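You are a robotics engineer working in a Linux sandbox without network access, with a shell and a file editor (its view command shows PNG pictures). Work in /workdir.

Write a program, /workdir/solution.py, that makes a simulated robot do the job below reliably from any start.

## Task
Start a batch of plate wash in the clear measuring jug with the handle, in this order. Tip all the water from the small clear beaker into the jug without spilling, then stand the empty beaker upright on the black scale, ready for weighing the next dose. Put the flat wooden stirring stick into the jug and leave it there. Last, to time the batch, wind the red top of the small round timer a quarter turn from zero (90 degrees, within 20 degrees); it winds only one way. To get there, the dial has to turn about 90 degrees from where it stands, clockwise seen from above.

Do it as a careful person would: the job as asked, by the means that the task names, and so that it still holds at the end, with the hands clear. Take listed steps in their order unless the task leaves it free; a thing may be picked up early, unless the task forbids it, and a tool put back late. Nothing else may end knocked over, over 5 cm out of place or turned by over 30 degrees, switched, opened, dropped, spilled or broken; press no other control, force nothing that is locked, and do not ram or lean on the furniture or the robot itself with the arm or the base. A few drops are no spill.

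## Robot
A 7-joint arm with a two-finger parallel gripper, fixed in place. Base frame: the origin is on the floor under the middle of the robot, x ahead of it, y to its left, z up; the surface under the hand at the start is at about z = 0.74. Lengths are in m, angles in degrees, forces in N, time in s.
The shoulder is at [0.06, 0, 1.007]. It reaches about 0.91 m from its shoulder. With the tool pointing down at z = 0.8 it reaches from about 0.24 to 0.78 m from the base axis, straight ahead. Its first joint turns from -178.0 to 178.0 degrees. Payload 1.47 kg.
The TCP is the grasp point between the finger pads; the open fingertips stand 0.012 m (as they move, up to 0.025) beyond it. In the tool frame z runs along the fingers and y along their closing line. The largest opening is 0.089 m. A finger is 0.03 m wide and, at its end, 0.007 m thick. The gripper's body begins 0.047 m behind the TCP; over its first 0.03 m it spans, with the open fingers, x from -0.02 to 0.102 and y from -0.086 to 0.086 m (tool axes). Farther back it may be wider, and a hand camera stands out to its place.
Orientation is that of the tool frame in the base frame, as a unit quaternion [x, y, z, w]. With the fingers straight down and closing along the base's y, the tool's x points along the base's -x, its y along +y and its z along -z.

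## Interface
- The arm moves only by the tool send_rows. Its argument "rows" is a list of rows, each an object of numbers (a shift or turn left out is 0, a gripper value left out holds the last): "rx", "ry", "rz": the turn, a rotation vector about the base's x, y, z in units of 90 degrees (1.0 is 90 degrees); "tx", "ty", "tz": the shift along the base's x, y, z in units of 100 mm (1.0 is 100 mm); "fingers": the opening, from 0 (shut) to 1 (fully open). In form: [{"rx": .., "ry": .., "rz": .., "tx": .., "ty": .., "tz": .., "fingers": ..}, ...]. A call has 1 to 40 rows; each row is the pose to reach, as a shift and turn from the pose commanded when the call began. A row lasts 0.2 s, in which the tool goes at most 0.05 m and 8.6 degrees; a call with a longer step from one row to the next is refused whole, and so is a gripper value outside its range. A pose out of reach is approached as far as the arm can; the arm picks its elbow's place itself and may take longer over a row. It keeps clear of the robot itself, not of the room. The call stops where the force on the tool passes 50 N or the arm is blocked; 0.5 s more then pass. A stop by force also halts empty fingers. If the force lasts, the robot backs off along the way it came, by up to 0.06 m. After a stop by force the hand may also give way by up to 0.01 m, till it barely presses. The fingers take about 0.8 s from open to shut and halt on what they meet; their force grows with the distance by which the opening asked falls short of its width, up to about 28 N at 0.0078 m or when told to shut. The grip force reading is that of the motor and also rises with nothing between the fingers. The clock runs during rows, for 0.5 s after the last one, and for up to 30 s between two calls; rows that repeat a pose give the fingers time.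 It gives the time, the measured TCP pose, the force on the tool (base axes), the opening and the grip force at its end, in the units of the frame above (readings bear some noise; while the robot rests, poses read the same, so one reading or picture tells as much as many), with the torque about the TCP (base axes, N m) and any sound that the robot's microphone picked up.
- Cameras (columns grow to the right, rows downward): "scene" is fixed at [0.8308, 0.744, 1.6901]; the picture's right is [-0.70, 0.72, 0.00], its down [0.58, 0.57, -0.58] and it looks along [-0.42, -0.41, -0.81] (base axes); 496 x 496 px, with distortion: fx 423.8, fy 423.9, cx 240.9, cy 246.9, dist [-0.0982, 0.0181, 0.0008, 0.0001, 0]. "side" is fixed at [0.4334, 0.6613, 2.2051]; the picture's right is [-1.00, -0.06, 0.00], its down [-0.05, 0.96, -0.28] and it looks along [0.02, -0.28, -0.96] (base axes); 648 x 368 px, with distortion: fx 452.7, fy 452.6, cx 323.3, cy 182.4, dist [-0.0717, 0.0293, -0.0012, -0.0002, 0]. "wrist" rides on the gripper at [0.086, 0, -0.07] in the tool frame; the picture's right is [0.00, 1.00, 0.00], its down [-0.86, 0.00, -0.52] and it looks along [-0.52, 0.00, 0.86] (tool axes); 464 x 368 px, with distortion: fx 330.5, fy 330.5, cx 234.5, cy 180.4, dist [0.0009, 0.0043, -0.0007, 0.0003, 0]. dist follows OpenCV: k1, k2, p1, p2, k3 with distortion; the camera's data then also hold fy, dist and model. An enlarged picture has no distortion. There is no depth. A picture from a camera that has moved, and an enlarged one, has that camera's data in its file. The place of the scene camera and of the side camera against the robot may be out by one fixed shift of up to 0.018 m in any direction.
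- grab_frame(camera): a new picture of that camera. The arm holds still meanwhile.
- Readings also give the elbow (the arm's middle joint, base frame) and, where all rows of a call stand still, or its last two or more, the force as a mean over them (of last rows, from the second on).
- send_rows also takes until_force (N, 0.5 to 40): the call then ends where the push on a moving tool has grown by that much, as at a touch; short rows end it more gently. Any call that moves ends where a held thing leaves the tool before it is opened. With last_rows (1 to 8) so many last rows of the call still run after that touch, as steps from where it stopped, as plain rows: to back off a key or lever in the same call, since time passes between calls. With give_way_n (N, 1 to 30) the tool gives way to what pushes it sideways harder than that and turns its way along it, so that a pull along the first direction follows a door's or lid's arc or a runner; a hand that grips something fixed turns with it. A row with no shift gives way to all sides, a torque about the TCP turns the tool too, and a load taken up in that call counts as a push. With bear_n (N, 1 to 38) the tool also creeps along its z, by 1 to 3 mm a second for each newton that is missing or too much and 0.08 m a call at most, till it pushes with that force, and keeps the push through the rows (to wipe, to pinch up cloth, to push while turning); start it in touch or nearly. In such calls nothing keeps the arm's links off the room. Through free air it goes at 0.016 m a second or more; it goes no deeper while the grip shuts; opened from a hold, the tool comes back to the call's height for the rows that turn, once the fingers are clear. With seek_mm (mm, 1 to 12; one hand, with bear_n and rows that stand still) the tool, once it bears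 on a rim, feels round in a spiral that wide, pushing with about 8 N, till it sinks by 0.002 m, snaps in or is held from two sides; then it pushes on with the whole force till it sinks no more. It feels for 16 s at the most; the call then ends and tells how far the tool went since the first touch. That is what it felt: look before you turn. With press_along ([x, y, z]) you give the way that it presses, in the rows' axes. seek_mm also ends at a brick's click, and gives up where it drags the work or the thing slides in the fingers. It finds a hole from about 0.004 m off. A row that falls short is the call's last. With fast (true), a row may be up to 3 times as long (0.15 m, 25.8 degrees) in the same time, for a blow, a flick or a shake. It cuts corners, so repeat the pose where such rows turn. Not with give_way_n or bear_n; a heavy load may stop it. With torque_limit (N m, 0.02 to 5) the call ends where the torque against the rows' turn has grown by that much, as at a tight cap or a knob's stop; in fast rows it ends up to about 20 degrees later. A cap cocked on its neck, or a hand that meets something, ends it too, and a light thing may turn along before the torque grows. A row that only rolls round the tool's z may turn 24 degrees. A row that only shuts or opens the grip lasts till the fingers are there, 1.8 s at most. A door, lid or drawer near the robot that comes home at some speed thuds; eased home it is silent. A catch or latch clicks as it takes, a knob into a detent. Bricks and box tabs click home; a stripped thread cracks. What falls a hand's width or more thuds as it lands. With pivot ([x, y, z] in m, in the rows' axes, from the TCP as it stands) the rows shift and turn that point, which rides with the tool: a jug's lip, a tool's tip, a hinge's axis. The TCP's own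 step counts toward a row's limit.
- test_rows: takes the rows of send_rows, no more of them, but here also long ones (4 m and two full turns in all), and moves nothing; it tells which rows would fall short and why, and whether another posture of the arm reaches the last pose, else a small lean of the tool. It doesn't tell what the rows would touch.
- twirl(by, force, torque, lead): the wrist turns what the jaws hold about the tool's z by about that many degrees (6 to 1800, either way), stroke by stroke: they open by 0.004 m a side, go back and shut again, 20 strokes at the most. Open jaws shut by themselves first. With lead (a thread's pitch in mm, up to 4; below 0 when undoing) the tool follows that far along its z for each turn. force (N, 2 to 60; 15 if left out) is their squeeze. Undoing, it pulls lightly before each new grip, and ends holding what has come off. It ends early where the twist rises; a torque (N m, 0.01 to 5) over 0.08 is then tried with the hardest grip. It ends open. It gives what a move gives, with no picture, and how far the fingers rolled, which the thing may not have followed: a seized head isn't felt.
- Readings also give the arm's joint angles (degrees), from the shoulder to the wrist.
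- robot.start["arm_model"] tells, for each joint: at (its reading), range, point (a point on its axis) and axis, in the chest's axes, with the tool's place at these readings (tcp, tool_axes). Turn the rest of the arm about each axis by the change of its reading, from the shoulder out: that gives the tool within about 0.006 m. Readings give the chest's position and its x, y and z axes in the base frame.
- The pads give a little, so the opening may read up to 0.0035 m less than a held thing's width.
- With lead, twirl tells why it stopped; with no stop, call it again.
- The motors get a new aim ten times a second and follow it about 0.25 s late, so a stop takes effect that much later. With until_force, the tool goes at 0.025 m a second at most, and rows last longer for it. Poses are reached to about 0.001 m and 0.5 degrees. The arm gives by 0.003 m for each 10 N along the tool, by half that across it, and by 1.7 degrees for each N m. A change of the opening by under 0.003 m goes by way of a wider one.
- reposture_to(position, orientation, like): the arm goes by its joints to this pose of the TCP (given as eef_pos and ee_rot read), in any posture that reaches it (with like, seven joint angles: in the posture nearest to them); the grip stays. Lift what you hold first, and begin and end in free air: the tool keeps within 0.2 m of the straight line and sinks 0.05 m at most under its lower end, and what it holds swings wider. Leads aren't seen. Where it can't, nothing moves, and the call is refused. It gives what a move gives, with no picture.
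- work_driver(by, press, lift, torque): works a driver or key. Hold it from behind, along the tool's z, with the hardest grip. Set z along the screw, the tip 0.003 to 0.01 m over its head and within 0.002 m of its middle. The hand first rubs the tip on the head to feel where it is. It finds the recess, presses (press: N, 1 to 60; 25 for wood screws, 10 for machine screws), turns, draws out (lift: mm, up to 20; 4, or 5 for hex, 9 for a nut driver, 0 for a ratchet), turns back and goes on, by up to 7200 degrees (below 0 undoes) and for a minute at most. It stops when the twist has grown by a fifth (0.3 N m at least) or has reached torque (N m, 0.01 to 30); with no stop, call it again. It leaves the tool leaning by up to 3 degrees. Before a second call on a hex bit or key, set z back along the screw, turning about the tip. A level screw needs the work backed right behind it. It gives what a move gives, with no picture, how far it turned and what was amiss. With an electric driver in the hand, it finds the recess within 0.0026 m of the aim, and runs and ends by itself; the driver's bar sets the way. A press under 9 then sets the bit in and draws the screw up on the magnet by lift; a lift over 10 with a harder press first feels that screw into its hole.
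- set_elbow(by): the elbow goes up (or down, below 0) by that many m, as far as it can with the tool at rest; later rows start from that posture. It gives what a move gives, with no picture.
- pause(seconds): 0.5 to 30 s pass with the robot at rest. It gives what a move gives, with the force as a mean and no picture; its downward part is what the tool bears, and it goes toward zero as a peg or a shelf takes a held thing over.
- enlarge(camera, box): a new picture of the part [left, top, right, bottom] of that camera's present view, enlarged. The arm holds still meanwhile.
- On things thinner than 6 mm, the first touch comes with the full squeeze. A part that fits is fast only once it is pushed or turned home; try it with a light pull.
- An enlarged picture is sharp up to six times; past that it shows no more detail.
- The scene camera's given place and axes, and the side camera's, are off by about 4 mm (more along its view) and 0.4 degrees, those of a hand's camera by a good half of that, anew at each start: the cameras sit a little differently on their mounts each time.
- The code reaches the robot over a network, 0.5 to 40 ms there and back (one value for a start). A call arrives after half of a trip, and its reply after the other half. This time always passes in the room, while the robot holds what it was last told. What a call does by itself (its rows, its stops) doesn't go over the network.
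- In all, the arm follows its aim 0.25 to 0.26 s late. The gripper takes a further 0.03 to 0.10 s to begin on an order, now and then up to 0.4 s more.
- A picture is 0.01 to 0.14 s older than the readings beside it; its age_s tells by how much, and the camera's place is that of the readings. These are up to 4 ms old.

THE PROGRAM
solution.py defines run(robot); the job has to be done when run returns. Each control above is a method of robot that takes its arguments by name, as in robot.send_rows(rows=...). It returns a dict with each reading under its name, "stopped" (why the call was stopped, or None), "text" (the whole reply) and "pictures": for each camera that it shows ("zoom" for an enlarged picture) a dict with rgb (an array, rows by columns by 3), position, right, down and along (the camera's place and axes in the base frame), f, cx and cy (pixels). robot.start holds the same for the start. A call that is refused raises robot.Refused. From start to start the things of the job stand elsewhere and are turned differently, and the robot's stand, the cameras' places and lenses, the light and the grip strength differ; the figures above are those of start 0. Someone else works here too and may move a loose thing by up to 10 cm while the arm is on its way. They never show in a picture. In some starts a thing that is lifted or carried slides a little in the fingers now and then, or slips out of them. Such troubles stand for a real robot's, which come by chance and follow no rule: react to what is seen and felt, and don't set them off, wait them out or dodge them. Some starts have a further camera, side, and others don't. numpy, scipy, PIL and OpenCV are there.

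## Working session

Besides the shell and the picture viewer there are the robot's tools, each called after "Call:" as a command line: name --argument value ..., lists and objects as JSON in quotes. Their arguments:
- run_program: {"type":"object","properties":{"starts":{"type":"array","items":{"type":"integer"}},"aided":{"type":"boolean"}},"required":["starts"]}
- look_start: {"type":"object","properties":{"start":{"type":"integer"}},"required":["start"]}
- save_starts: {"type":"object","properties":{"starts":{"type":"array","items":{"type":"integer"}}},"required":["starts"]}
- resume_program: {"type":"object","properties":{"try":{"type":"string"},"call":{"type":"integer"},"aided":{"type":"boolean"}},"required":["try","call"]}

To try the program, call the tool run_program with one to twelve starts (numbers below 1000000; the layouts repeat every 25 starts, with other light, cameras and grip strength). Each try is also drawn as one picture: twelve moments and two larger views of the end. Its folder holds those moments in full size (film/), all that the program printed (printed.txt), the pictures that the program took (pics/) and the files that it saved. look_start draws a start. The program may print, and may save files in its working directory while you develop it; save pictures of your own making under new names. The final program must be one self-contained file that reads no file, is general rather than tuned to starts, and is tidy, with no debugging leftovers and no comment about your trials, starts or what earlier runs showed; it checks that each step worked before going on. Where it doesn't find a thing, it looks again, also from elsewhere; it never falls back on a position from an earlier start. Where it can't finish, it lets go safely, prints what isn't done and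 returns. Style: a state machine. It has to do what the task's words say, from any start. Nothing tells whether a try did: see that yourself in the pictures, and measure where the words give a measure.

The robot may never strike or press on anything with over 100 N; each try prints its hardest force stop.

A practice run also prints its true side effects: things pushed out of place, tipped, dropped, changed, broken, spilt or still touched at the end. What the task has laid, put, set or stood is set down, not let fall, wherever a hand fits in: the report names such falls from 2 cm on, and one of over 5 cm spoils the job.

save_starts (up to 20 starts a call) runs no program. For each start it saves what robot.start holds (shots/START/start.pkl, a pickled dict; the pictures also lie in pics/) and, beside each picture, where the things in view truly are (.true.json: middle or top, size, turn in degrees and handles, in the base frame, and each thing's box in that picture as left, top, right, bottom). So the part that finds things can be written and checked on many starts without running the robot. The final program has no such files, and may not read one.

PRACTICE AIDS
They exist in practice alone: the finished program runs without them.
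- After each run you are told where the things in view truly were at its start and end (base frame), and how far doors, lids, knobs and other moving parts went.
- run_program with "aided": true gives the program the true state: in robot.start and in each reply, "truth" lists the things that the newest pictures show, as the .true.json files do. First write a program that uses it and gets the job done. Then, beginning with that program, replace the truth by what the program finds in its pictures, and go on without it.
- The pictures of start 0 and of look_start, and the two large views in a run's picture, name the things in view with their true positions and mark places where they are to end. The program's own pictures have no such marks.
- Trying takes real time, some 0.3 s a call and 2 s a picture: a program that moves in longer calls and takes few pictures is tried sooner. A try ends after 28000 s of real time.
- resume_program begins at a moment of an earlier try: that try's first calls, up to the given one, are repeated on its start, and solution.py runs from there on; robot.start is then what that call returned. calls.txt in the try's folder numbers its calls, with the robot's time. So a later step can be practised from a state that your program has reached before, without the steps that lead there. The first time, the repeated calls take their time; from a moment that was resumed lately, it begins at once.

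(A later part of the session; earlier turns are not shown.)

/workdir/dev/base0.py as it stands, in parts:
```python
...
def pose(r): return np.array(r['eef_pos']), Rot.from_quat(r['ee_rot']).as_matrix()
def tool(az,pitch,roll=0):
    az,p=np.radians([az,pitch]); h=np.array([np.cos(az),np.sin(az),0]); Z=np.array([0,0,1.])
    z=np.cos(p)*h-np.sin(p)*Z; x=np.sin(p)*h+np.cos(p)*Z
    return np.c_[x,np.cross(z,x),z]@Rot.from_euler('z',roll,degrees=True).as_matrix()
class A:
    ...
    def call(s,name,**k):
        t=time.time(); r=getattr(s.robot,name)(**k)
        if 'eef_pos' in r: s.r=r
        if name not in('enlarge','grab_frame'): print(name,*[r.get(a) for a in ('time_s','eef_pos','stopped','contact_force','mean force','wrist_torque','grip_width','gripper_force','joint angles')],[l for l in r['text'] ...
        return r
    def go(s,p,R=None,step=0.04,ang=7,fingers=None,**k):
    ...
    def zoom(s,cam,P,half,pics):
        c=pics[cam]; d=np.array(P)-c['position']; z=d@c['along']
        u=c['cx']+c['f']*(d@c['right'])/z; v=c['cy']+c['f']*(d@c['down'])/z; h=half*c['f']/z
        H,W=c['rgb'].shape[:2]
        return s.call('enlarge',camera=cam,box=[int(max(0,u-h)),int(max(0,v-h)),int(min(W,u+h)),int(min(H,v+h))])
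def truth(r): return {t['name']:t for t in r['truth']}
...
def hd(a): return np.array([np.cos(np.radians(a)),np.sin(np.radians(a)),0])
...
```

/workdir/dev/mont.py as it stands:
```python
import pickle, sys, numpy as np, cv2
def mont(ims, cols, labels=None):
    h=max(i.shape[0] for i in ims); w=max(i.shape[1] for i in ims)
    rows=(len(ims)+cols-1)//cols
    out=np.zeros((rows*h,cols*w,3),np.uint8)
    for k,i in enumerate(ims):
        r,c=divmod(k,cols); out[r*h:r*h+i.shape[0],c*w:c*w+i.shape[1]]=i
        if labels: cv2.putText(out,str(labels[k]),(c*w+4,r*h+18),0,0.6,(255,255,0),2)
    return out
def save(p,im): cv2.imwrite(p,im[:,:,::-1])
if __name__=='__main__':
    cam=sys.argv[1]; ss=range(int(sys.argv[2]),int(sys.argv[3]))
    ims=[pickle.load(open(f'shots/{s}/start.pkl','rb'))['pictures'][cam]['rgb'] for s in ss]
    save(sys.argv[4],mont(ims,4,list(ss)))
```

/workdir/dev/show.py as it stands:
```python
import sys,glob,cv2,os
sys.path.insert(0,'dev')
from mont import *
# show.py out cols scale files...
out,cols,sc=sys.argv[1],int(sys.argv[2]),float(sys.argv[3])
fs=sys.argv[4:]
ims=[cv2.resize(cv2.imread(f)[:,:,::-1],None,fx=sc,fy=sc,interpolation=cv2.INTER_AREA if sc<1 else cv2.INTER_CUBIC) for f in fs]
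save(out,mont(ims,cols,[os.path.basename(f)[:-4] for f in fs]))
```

View /workdir/dev/m.png

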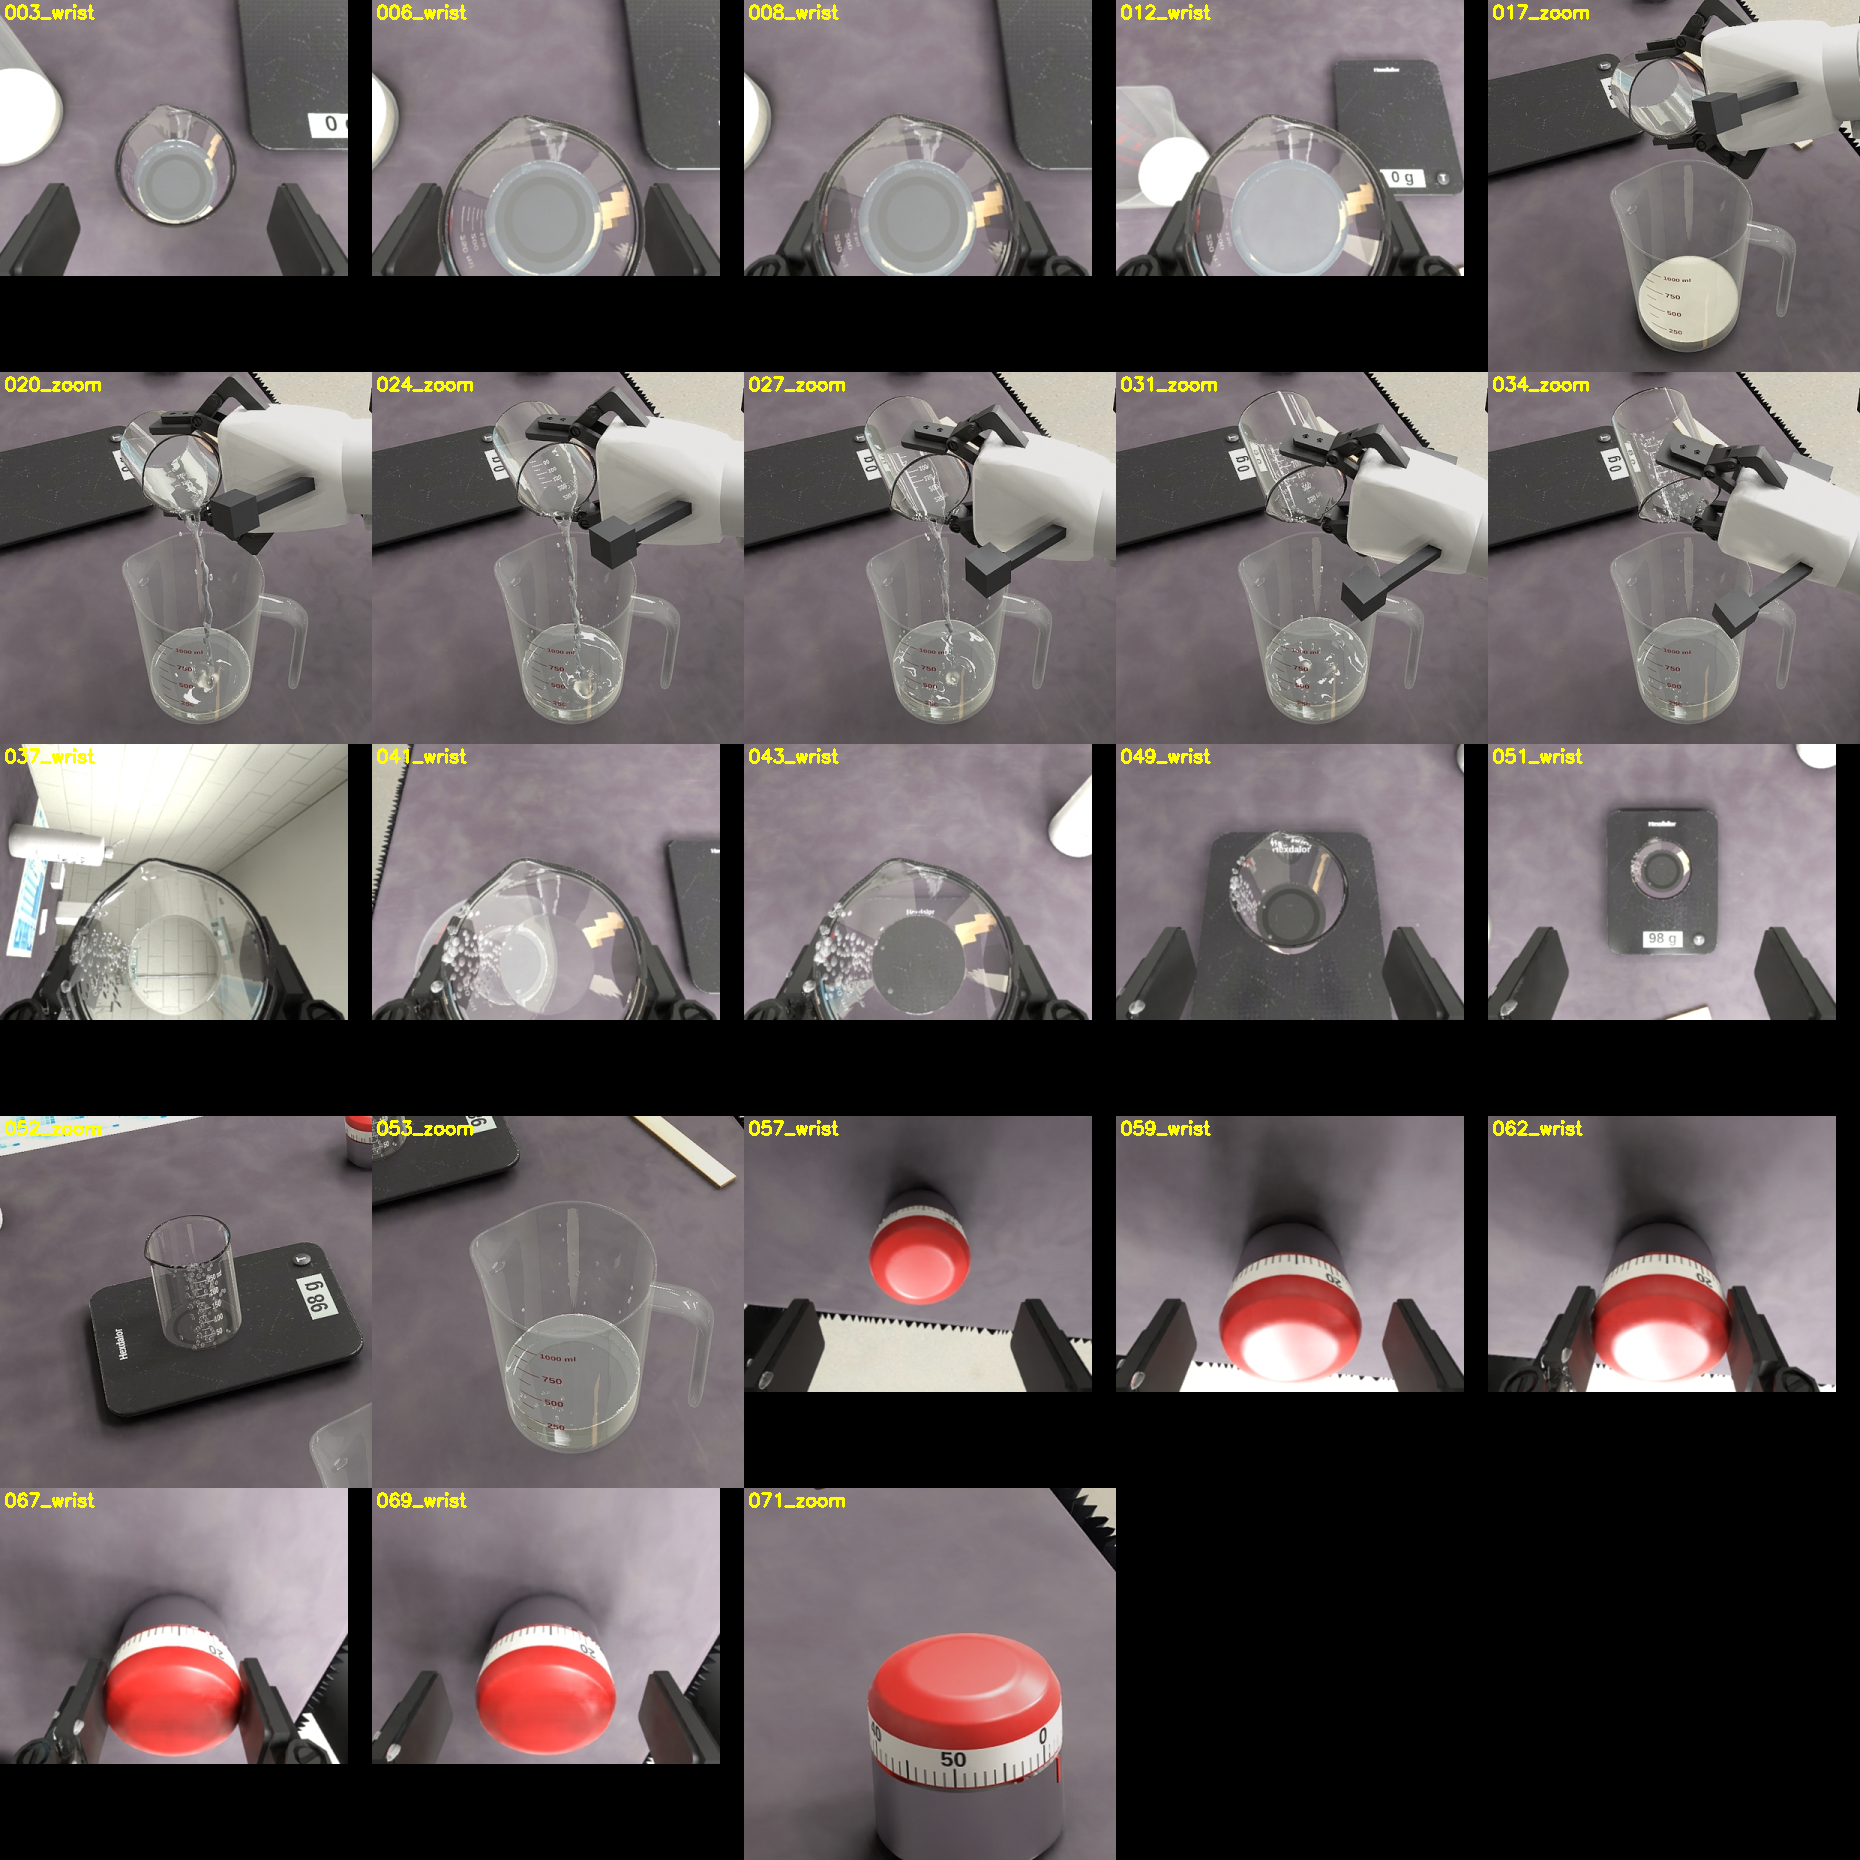

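```bash
cd /workdir; cat > dev/kin_test.py <<'E'
import sys; sys.path.insert(0,'dev')
from base0 import *
log,path,m=pickle.load(open('runs/004_start4/grip.pkl','rb'))
ax=np.array(m['axis']); ax/=np.linalg.norm(ax,axis=1)[:,None]; pt=np.array(m['point'])+[0,0,1.007]; at=np.radians(m['at'])
def fk(q):
    R=np.eye(3); t=np.zeros(3); A=[];P=[]
    for i in range(7):
        A.append(R@ax[i]); P.append(R@pt[i]+t)
        Q=Rot.from_rotvec(ax[i]*(q[i]-at[i])).as_matrix()
        t=t+R@(pt[i]-Q@pt[i]); R=R@Q
    return R@(np.array(m['tcp'])+[0,0,1.007])+t,R@np.array(m['tool_axes']).T,np.array(A),np.array(P)
for r0,p,R,r in path:
    q=np.radians(r0['joint angles']); p0,R0,_,_=fk(q)
    rv=Rot.from_matrix(R@R0.T).as_rotvec()
    for s in np.linspace(0,1,60):
        pp=p0+(p-p0)*s; RR=Rot.from_rotvec(rv*s).as_matrix()@R0
        for it in range(2):
            c,C,A,P=fk(q); J=np.r_[np.cross(A,c-P).T,A.T]
            q=q+np.linalg.pinv(J)@np.r_[pp-c,Rot.from_matrix(RR@C.T).as_rotvec()]
    qt=np.radians(r['joint angles'])
    print(np.degrees(q).round(),np.array(r['joint angles']).round(),'elbow err',(fk(q)[3][3]-fk(qt)[3][3]).round(3),'fk',(fk(qt)[0]-r['eef_pos']).round(4))
for q in ([0,0,0,0,0,0,0],[0,0,0,90,0,90,0]):
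    c,C,A,P=fk(np.radians(q)); print(c.round(3),C.round(2),A.round(2),P.round(3),sep='\n')
E
python3 dev/kin_test.py
cat dev/base0.py > solution.py; cat >> solution.py <<'E'
def run(robot):
    a=A(robot); T=truth(robot.start); pics=robot.start['pictures']
    j=np.array(T['measuring jug']['centre'])-.015*hd(T['measuring jug']['yaw']); j[2]=.885
    t=np.array(T['dial']['centre']); R=tool(10,90)
    a.call('reposture_to',position=(t+.2*Z).tolist(),orientation=Rot.from_matrix(R).as_quat().tolist(),like=[-35,0,0,100,0,80,-40])
    a.go(t+.06*Z,R)
    t[2]=.778+.021; a.go(t,R,until_force=4); a.call('send_rows',rows=[dict(fingers=0)])
    a.call('send_rows',rows=[{}]*8,bear_n=10,press_along=[0,0,-1]); 
    for k in range(3):
        r=a.call('send_rows',rows=[dict(rz=-(i+1)*3/90) for i in range(10)],bear_n=10,press_along=[0,0,-1]); print(truth(r).get('dial',{}).get('now'),truth(r).get('timer',{}).get('yaw'))
    print(r['text'])
    a.call('send_rows',rows=[dict(fingers=1)]); a.go(t+.2*Z); 
    s=np.array(T['stirring stick']['centre']); y=T['stirring stick']['yaw']; d=-hd(y)
    g=s-.088*d; R=tool(y+180-180,90); print(R)
    R=tool(y,90)
    a.go(g+.2*Z,R,fingers=.5); a.go(g+.06*Z,R); a.call('grab_frame',camera='wrist'); a.go(g+.03*Z,R); r=a.go(g+.01*Z,R,until_force=3,step=.003)
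    p=pose(r)[0]; a.go(p+.0025*Z,R); a.call('send_rows',rows=[dict(fingers=0)]); a.call('grab_frame',camera='wrist'); a.zoom('scene',g,.06,pics)
    a.go(p+.3*Z,R,step=.02); r=a.call('grab_frame',camera='wrist'); print(truth(r).get('stirring stick'))
    Rs=np.c_[d,np.cross(Z,d),Z]; rel=R.T@Rs; tip=R.T@(s+.125*d-p)
    u=hd(10)
    def P(lean,foot):
        dd=-(np.sin(np.radians(lean))*u+np.cos(np.radians(lean))*Z); yy=np.cross(Z,-u)
        Rs=np.c_[dd,yy,np.cross(dd,yy)]; Rt=Rs@rel.T
        return foot-Rt@tip,Rt
    a.go(*P(15,j+.03*Z-.025*u)); r=a.call('grab_frame',camera='wrist'); print(truth(r).get('stirring stick')); a.zoom('scene',j+.03*Z,.2,pics)
    a.go(*P(15,j-.06*Z-.02*u)); a.go(*P(30,j-.125*Z-.03*u)); a.call('grab_frame',camera='wrist');  a.zoom('scene',j,.2,pics)
    r=a.go(*P(30,j-.15*Z-.03*u),until_force=1.5,step=.003); print(truth(r).get('stirring stick'))
    r=a.call('send_rows',rows=[dict(fingers=.5)]); print(truth(r).get('stirring stick')); a.call('grab_frame',camera='wrist');
    p,R=pose(r); a.go(p-.05*R[:,2],R); a.call('grab_frame',camera='wrist'); a.go(p-.05*R[:,2]+.12*Z,tool(10,60)); r=a.call('grab_frame',camera='wrist'); a.zoom('scene',j,.2,pics); print(truth(r).get('stirring stick'))
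E
```

```text
[ -6.  -8.  41. 115. -21.  62. 107.] [ -3.  -8.  38. 115. -22.  62. 108.] elbow err [ 0.     0.002 -0.   ] fk [-0.0002 -0.0002  0.0001]
[   6.   26.   16.   67.   16.   73. -100.] [   6.   26.   16.   67.   16.   73. -100.] elbow err [ 0. -0. -0.] fk [ 0.     -0.0005 -0.0004]
[  2. -38.  39. 124.  12.  65.  31.] [  2. -38.  39. 124.  11.  65.  32.] elbow err [-0.001  0.002 -0.001] fk [-0.0005  0.0006  0.0001]
[-47.  -2.  51. 112. -30.  53.  80.] [-46.  -2.  50. 112. -29.  52.  79.] elbow err [-0.001  0.001  0.   ] fk [ 0.0002 -0.0002  0.0007]
[-10.   1.  23.  94.  29.  76. -62.] [ -7.   1.  20.  94.  30.  76. -62.] elbow err [ 0.001 -0.    -0.   ] fk [ 0.0002 -0.0004  0.0001]
[ -1. -11.  26. 124.  38.  40. -72.] [ -1. -11.  26. 124.  38.  40. -72.] elbow err [ 0.     0.001 -0.   ] fk [ 0.0002 -0.0001  0.0005]
[  4.  25.  19.  70. -24.  55.  16.] [  2.  25.  22.  70. -26.  56.  17.] elbow err [-0.002  0.003  0.001] fk [0.0001 0.0006 0.    ]
[-18. -11.  25. 121.  56.  58. -79.] [-18. -12.  25. 121.  57.  58. -80.] elbow err [ 0.001  0.    -0.   ] fk [-0.      0.0005  0.0006]
[-25.  32.  13.  54. -22.  75.   5.] [-26.  33.  14.  53. -23.  76.   5.] elbow err [-0.002  0.002  0.002] fk [-0.0002 -0.     -0.0006]
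[ -17.  -28.    4.  137.   51.   48. -112.] [ -17.  -28.    4.  137.   52.   48. -113.] elbow err [ 0.    -0.002  0.   ] fk [0.0003 0.0004 0.0004]
[-29. -32.  32. 144.  56.  29. -39.] [-29. -32.  32. 144.  56.  29. -38.] elbow err [ 0.  0. -0.] fk [ 0.0002 -0.0003  0.0006]
[-157.  -55.  111.   49.   31.   73.   73.] [-158.  -55.  111.   48.   31.   73.   73.] elbow err [-0.001  0.002  0.001] fk [0.0003 0.0007 0.0006]
[-135.  -40.  124.   68.   36.   54.   33.] [-134.  -40.  122.   68.   37.   55.   32.] elbow err [-0.001 -0.002  0.002] fk [-0.0004  0.0003 -0.0002]
[-68.  16. 129. 116. -23.  39.  39.] [-72.  15. 131. 116. -19.  38.  36.] elbow err [ 0.006 -0.004 -0.002] fk [ 0.0005 -0.0001  0.0004]
[-0.041  0.     1.889]
[[-1. -0. -0.]
 [ 0. -1.  0.]
 [-0.  0.  1.]]
[[ 0.  0.  1.]
 [ 0.  1.  0.]
 [ 0. -0.  1.]
 [ 0.  1.  0.]
 [-0.  0.  1.]
 [ 0.  1. -0.]
 [-0.  0.  1.]]
[[ 0.06   0.     1.007]
 [ 0.06   0.     1.007]
 [ 0.06  -0.     1.3  ]
 [ 0.112 -0.     1.3  ]
 [ 0.035 -0.     1.643]
 [ 0.035 -0.     1.643]
 [-0.041  0.     1.74 ]]
[ 0.531 -0.     1.131]
[[ 1.  0.  0.]
 [ 0. -1. -0.]
 [ 0.  0. -1.]]
[[ 0.  0.  1.]
 [ 0.  1.  0.]
 [ 0. -0.  1.]
 [ 0.  1.  0.]
 [ 1. -0.  0.]
 [ 0.  1. -0.]
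 [ 0. -0. -1.]]
[[ 0.06   0.     1.007]
 [ 0.06   0.     1.007]
 [ 0.06  -0.     1.3  ]
 [ 0.112 -0.     1.3  ]
 [ 0.455 -0.     1.378]
 [ 0.455 -0.     1.378]
 [ 0.531  0.     1.281]]
```

Call:
run_program --starts '[4]' --aided true

```text
start 4: the program ran to its end; ended at 46 s after 36 calls; force stops 0; side effects: none; picture: runs/006_start4/film.png
truly, at the start (base frame, m): lab beaker middle [0.522, 0.105, 0.787], turned -166.0 degrees; measuring jug middle [0.575, 0.281, 0.812], turned 143.0 degrees; bench scale pan top [0.678, -0.05, 0.758], turned -90.0 degrees; stirring stick middle [0.415, -0.005, 0.742], turned -73.0 degrees; dial middle [0.446, -0.28, 0.788], turned to 0.0 degrees (shut 0.0, open 355.0)
truly, at the end (base frame, m): lab beaker middle [0.522, 0.105, 0.787], turned -166.0 degrees; measuring jug middle [0.575, 0.281, 0.812], turned 143.0 degrees; bench scale pan top [0.678, -0.05, 0.758], turned -90.0 degrees; stirring stick middle [0.614, 0.277, 0.848], turned 14.0 degrees; dial middle [0.449, -0.282, 0.788], turned to 83.2 degrees (shut 0.0, open 355.0)
truly, parts that move: dial turns from 0 (shut) to 355 (open) degrees: 0 at the start, 0 to 86.4 on the way, 83.2 at the end; bench scale tare button slides from 0 (shut) to 2 (open) mm: -0 at the start, -0 to -0 on the way, -0 at the end
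 along as the tool got [0.6, 0.1, 0.7] None [0.04, 0.04, 0.01] 0.0449 0.1 [-7.9, 9.5, -4.8, 145.4, 1.7, 25.1, 58.8] []
send_rows 26.9 [0.4408, -0.0878, 0.7657] None [0.2, 0.6, -0.4] None [-0.02, -0.01, 0.02] 0.0449 0.1 [-7.9, 9.0, -4.9, 145.6, 1.6, 25.4, 58.9] []
send_rows 28.1 [0.4408, -0.0878, 0.7665] None [-0.3, 0.7, 0.0] [0.13, 0.11, 0.04] [-0.02, 0.01, 0.0] 0.0222 25.8 [-7.8, 8.8, -4.9, 145.6, 1.5, 25.6, 59.0] []
send_rows 31.6 [0.441, -0.0876, 1.0634] None [-0.3, 0.1, -0.9] None [-0.01, 0.01, -0.02] 0.0222 26.1 [-7.9, -17.2, -4.2, 118.7, -1.4, 78.5, 61.3] []
{'name': 'stirring stick', 'centre': [0.415, -0.005, 1.04], 'size': [0.25, 0.022, 0.005], 'yaw': -73.0, 'tilt': 0, 'foot_top_z': [1.038, 1.043]}
send_rows 36.3 [0.596, 0.2741, 1.1257] None [-0.5, -0.1, 0.3] None [0.04, -0.01, 0.03] 0.0222 25.9 [-70.8, -52.8, 69.8, 125.4, -59.0, -30.7, 101.9] []
{'name': 'stirring stick', 'centre': [0.595, 0.274, 1.036], 'size': [0.25, 0.022, 0.005], 'yaw': 11.0, 'tilt': 75, 'foot_top_z': [0.915, 1.157]}
send_rows 38.2 [0.6011, 0.2762, 1.035] None [0.1, 0.1, -0.3] None [-0.01, -0.01, -0.01] 0.0222 25.8 [-77.2, -69.9, 79.4, 133.1, -37.4, -41.1, 97.8] []
send_rows 39.5 [0.6427, 0.2831, 0.9549] None [-0.5, 0.1, -0.6] None [-0.01, 0.03, 0.04] 0.0222 25.7 [-91.4, -56.9, 93.7, 117.4, -58.2, -32.8, 105.5] []
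send_rows 41.5 [0.6426, 0.2832, 0.94] stopped in row 7: the force on the tool changed by as much as was asked; the commanded pose now lies on the row's line, as far along as the tool got [-0.2, 0.6, 0.5] None [-0.02, 0.06, 0.0] 0.0222 26.1 [-91.4, -60.5, 94.2, 118.7, -53.3, -34.5, 103.6] []
{'name': 'stirring stick', 'centre': [0.62, 0.278, 0.853], 'size': [0.25, 0.022, 0.005], 'yaw': 11.0, 'tilt': 60, 'foot_top_z': [0.744, 0.963]}
send_rows 42.6 [0.6426, 0.2832, 0.94] None [1.2, 0.7, 0.0] [-0.08, -0.02, -0.05] [-0.02, 0.02, 0.0] 0.0444 0.1 [-91.4, -60.5, 94.2, 118.7, -53.3, -34.5, 103.6] []
{'name': 'stirring stick', 'centre': [0.614, 0.277, 0.848], 'size': [0.25, 0.022, 0.005], 'yaw': 14.0, 'tilt': 55, 'foot_top_z': [0.744, 0.953]}
send_rows 43.6 [0.6002, 0.274, 0.965] None [0.4, -0.5, 0.2] None [0.03, 0.01, 0.0] 0.0444 0.0 [-81.4, -56.7, 87.3, 127.7, -55.7, -34.3, 102.2] []
send_rows 45.5 [0.5995, 0.2774, 1.0853] None [-0.3, 0.9, 0.1] None [0.0, 0.04, -0.03] 0.0444 0.1 [-128.8, -60.3, 80.6, 40.6, -101.3, -88.1, 175.3] []
{'name': 'stirring stick', 'centre': [0.614, 0.277, 0.848], 'size': [0.25, 0.022, 0.005], 'yaw': 14.0, 'tilt': 55, 'foot_top_z': [0.744, 0.953]}
```

```bash
cd /workdir; cut -c1-260 runs/006_start4/printed.txt | sed -n '3,14p;22,32p'; python3 dev/show.py dev/m.png 5 0.7 $(ls runs/006_start4/pics/*.png | grep -v 000_)
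```

```text
send_rows 6.5 [0.4461, -0.2799, 0.7994] None [0.6, 0.1, -0.7] None [-0.01, 0.01, -0.01] 0.0888 0.1 [-34.6, 16.3, -1.3, 126.9, 0.8, 36.6, -46.7] []
send_rows 8.2 [0.4461, -0.2799, 0.7997] None [-0.4, 0.7, 0.0] [0.07, 0.02, 0.05] [0.0, 0.01, 0.05] 0.0618 25.9 [-34.6, 16.2, -1.3, 126.9, 0.8, 36.6, -46.7] []
send_rows 10.3 [0.447, -0.2808, 0.7997] None [-1.8, 2.4, 8.6] [-2.86, 2.27, 9.53] [0.07, 0.15, -0.01] 0.0618 25.7 [-34.7, 16.5, -1.3, 126.6, 0.8, 36.6, -46.8] []
send_rows 12.8 [0.4472, -0.2809, 0.7996] None [-3.1, 2.8, 10.9] None [0.12, 0.15, 0.02] 0.0618 25.3 [-29.8, 16.6, -6.2, 126.6, 2.9, 36.6, -18.3] []
29.8 -55.0
send_rows 15.3 [0.449, -0.2818, 0.7997] None [-2.4, 1.9, 11.6] None [-0.2, 0.08, -0.02] 0.0618 25.7 [-24.9, 17.1, -11.0, 126.2, 5.1, 36.8, 10.3] []
57.1 -57.0
send_rows 17.9 [0.4492, -0.282, 0.7997] None [-0.6, 0.1, 11.8] None [-0.05, 0.33, 0.04] 0.0618 25.6 [-19.9, 17.5, -16.0, 126.1, 7.3, 37.0, 38.9] []
86.4 -58.0
time_s: 17.9
eef_pos: [0.4492, -0.282, 0.7997]
ee_rot: [0.767, -0.642, 0.003, 0.003]
chest position: [-0.0002, 0.0001, 1.0069]
chest axes: [[1.0, 0.0, 0.0002], [0.0, 1.0, -0.0001], [-0.0002, 0.0001, 1.0]]
send_rows 19.4 [0.4492, -0.2818, 0.7997] None [0.1, 0.3, -0.8] [-0.23, 0.04, -0.41] [0.01, 0.01, 0.01] 0.0883 0.0 [-19.8, 17.4, -16.1, 126.1, 7.3, 37.0, 38.9] []
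send_rows 21.0 [0.4434, -0.2787, 0.9925] None [0.9, -0.4, 0.1] None [0.03, 0.02, 0.06] 0.0883 0.0 [-18.0, -0.2, -18.0, 113.0, -0.1, 67.1, 44.0] []
[[ 2.92371705e-01 -9.56304756e-01  1.79026036e-17]
 [-9.56304756e-01 -2.92371705e-01 -5.85567779e-17]
 [ 6.12323400e-17  0.00000000e+00 -1.00000000e+00]]
send_rows 22.6 [0.4408, -0.0885, 0.9418] None [-0.9, -0.2, -1.3] None [0.01, 0.01, 0.01] 0.0449 0.1 [-7.9, -13.4, -4.9, 135.3, -1.4, 58.1, 60.9] []
send_rows 23.9 [0.4398, -0.0906, 0.8014] None [0.3, 0.2, 0.6] None [0.0, -0.01, -0.03] 0.0449 0.1 [-8.1, 2.9, -5.3, 144.9, 0.3, 32.4, 59.3] []
send_rows 24.7 [0.4414, -0.0892, 0.7727] None [-0.8, -0.1, -0.4] None [0.02, 0.02, 0.02] 0.0449 0.0 [-7.9, 7.8, -5.0, 145.4, 1.3, 26.8, 59.4] []
send_rows 26.2 [0.4417, -0.088, 0.7638] stopped in row 5: the force on the tool changed by as much as was asked; the commanded pose now lies on the row's line, as far along as the tool got [0.6, 0.1, 0.7] None [0.04, 0.04, 0.01] 0.0449 0.1 [-7.9, 9.5, -4.8, 14
```

View /workdir/dev/m.png

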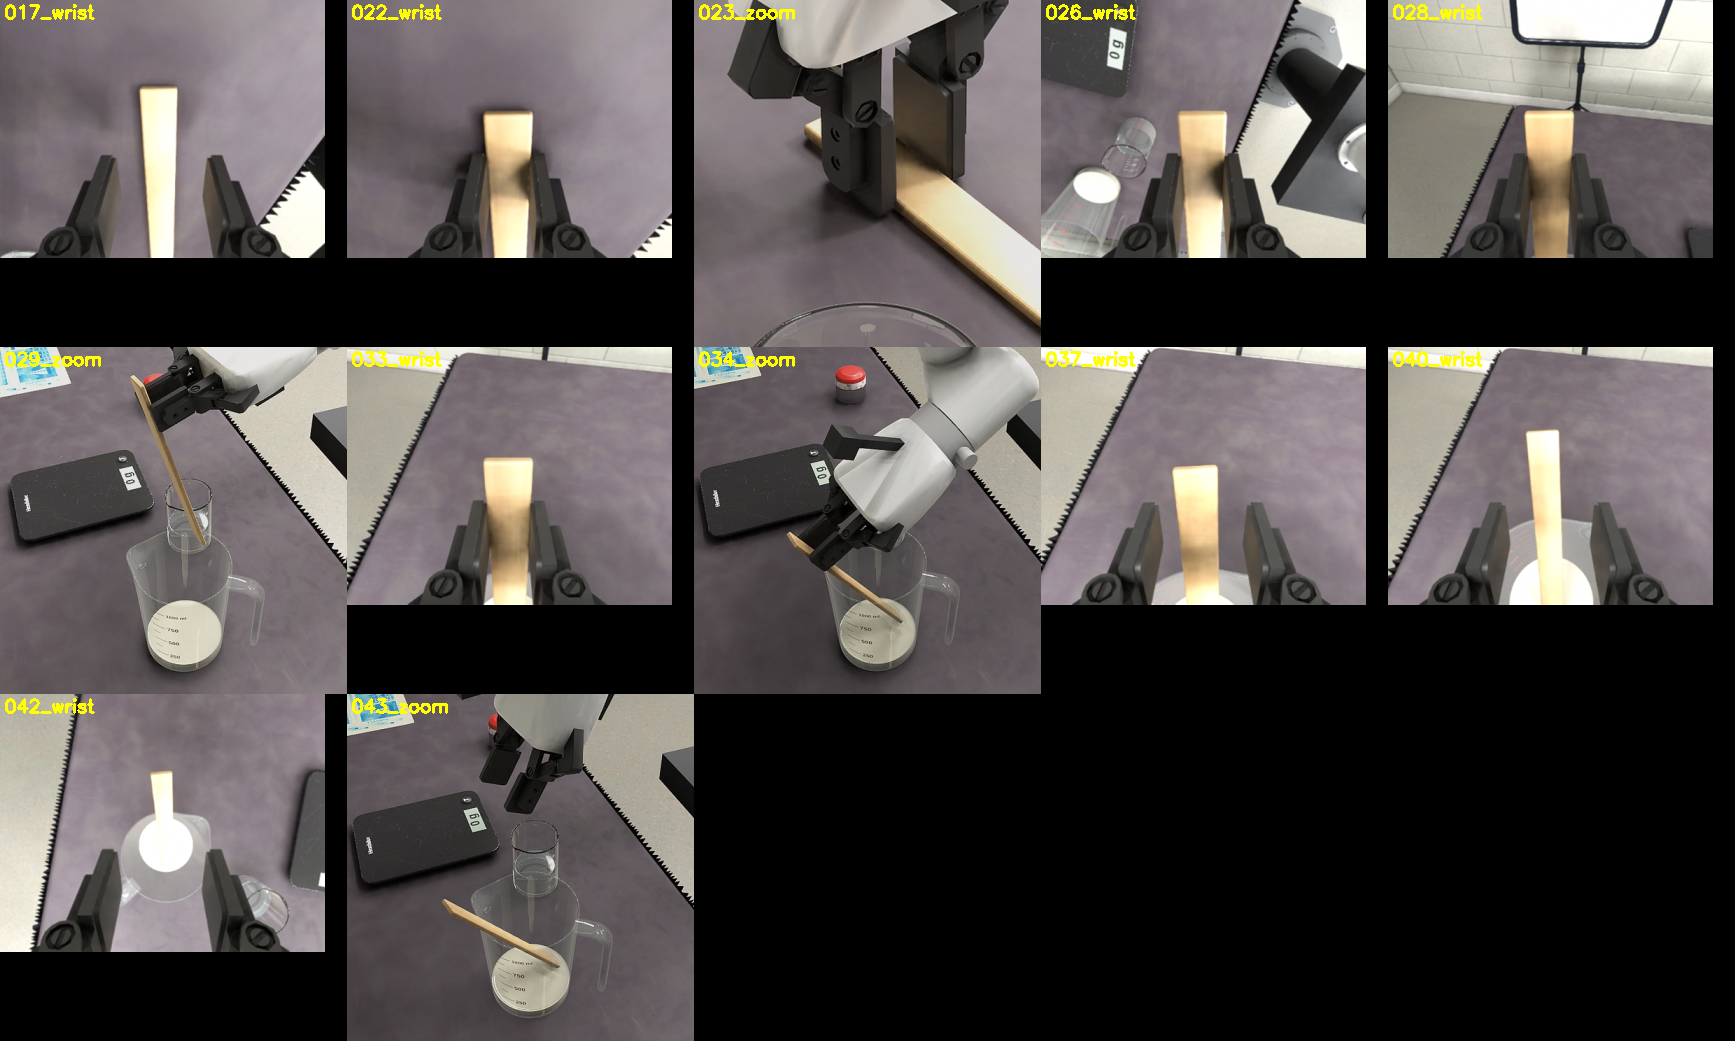

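```bash
cd /workdir; cat > dev/meas.py <<'E'
import sys,json; sys.path.insert(0,'dev')
from base0 import *; from mont import *
def load(f):
    c=json.load(open(f+'.json')); c={k:(np.array(v) if isinstance(v,list) else v) for k,v in c.items()}; c['rgb']=cv2.imread(f+'.png')[:,:,::-1].copy(); return c
def proj(c,P):
    d=P-c['position']; z=d@c['along']; x=d@c['right']/z; y=d@c['down']/z
    k=c.get('dist',np.zeros(5)); r=x*x+y*y; s=1+k[0]*r+k[1]*r*r
    return c['cx']+c['f']*x*s,c['cy']+c['f']*y*s
def ortho(c,p,yaw,h,step=.01,n=560):
    a=np.linspace(-h,h,n); X,Y=np.meshgrid(a,a[::-1]); P=np.array(p)+X[...,None]*hd(yaw)+Y[...,None]*hd(yaw+90)
    u,v=proj(c,P); im=cv2.remap(c['rgb'],u.astype('f4'),v.astype('f4'),cv2.INTER_CUBIC)
    for x in np.arange(-20,21)*step:
        if abs(x)<h-1e-3:
            k=int(round((x+h)/2/h*(n-1))); im[:,k]=im[:,k]*.75+[0,63,0]; im[k]=im[k]*.75+[0,63,0]
            cv2.putText(im,'%d'%round(x*1000),(k-8,n-4),0,.33,(255,255,0)); cv2.putText(im,'%d'%round(-x*1000),(0,k+3),0,.33,(255,255,0))
    return im
if __name__=='__main__':
    r='runs/003_start4/pics/'; j=np.array([.575,.281,0])-.015*hd(143)
    ims=[ortho(load(r+'010_zoom'),np.array([.522,.105,.834])+.002*hd(-166),-166,.05),ortho(load(r+'014_zoom'),j+.884*Z,143,.11),ortho(load(r+'014_zoom'),j+.757*Z,143,.07),
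     ortho(load('runs/005_start4/pics/051_wrist'),[.678,-.05,.758],0,.15,.02)]
    # side elevations
    def elev(c,p,h,step):
        v=c['position']-p; e=hd(np.degrees(np.arctan2(v[1],v[0]))+90); n=560
        a=np.linspace(-h,h,n); X,Y=np.meshgrid(a,a[::-1]); P=np.array(p)+X[...,None]*e+Y[...,None]*Z
        u,v=proj(c,P); im=cv2.remap(c['rgb'],u.astype('f4'),v.astype('f4'),cv2.INTER_CUBIC)
        for x in np.arange(-20,21)*step:
            if abs(x)<h-1e-3:
                k=int(round((x+h)/2/h*(n-1))); im[:,k]=im[:,k]*.75+[0,63,0]; im[k]=im[k]*.75+[0,63,0]
                cv2.putText(im,'%d'%round(x*1000),(k-8,n-4),0,.33,(255,255,0)); cv2.putText(im,'%d'%round((p[2]-x)*1000),(0,k+3),0,.33,(255,255,0))
        return im
    ims+=[elev(load(r+'002_zoom'),j+.81*Z,.13,.01),elev(load(r+'003_zoom'),np.array([.446,-.28,.78]),.06,.01)]
    save('dev/m.png',mont(ims,3))
    def ray(c,u,v):
        x=cv2.undistortPoints(np.array([[[u,v]]],float),np.array([[c['f'],0,c['cx']],[0,c['f'],c['cy']],[0,0,1]]),c['dist'])[0,0]
        return c['position'],c['along']+x[0]*c['right']+x[1]*c['down']
    for cam,uv in(('scene',(312,148)),('scene',(240,148)),('side',(485,180)),('side',(436,124))):
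        o,d=ray(load('start0/pics/000_'+cam),*uv); print(cam,(o+d*(.745-o[2])/d[2]).round(3))
    for uv in((595,80),(575,12),(612,98),(648,30)):
        o,d=ray(load('start0/pics/000_side'),*uv); print([(o+d*(z-o[2])/d[2]).round(3) for z in(1.4,1.5,1.6)])
E
python3 dev/meas.py
```

```text
scene [-0.11   0.161  0.745]
scene [ 0.057 -0.01   0.745]
side [-0.09   0.202  0.745]
side [0.075 0.006 0.745]
[array([-0.093,  0.182,  1.4  ]), array([-0.028,  0.242,  1.5  ]), array([0.037, 0.301, 1.6  ])]
[array([-0.07 ,  0.021,  1.4  ]), array([-0.008,  0.1  ,  1.5  ]), array([0.055, 0.18 , 1.6  ])]
[array([-0.124,  0.221,  1.4  ]), array([-0.055,  0.276,  1.5  ]), array([0.015, 0.33 , 1.6  ])]
[array([-0.225,  0.054,  1.4  ]), array([-0.144,  0.129,  1.5  ]), array([-0.062,  0.205,  1.6  ])]
```

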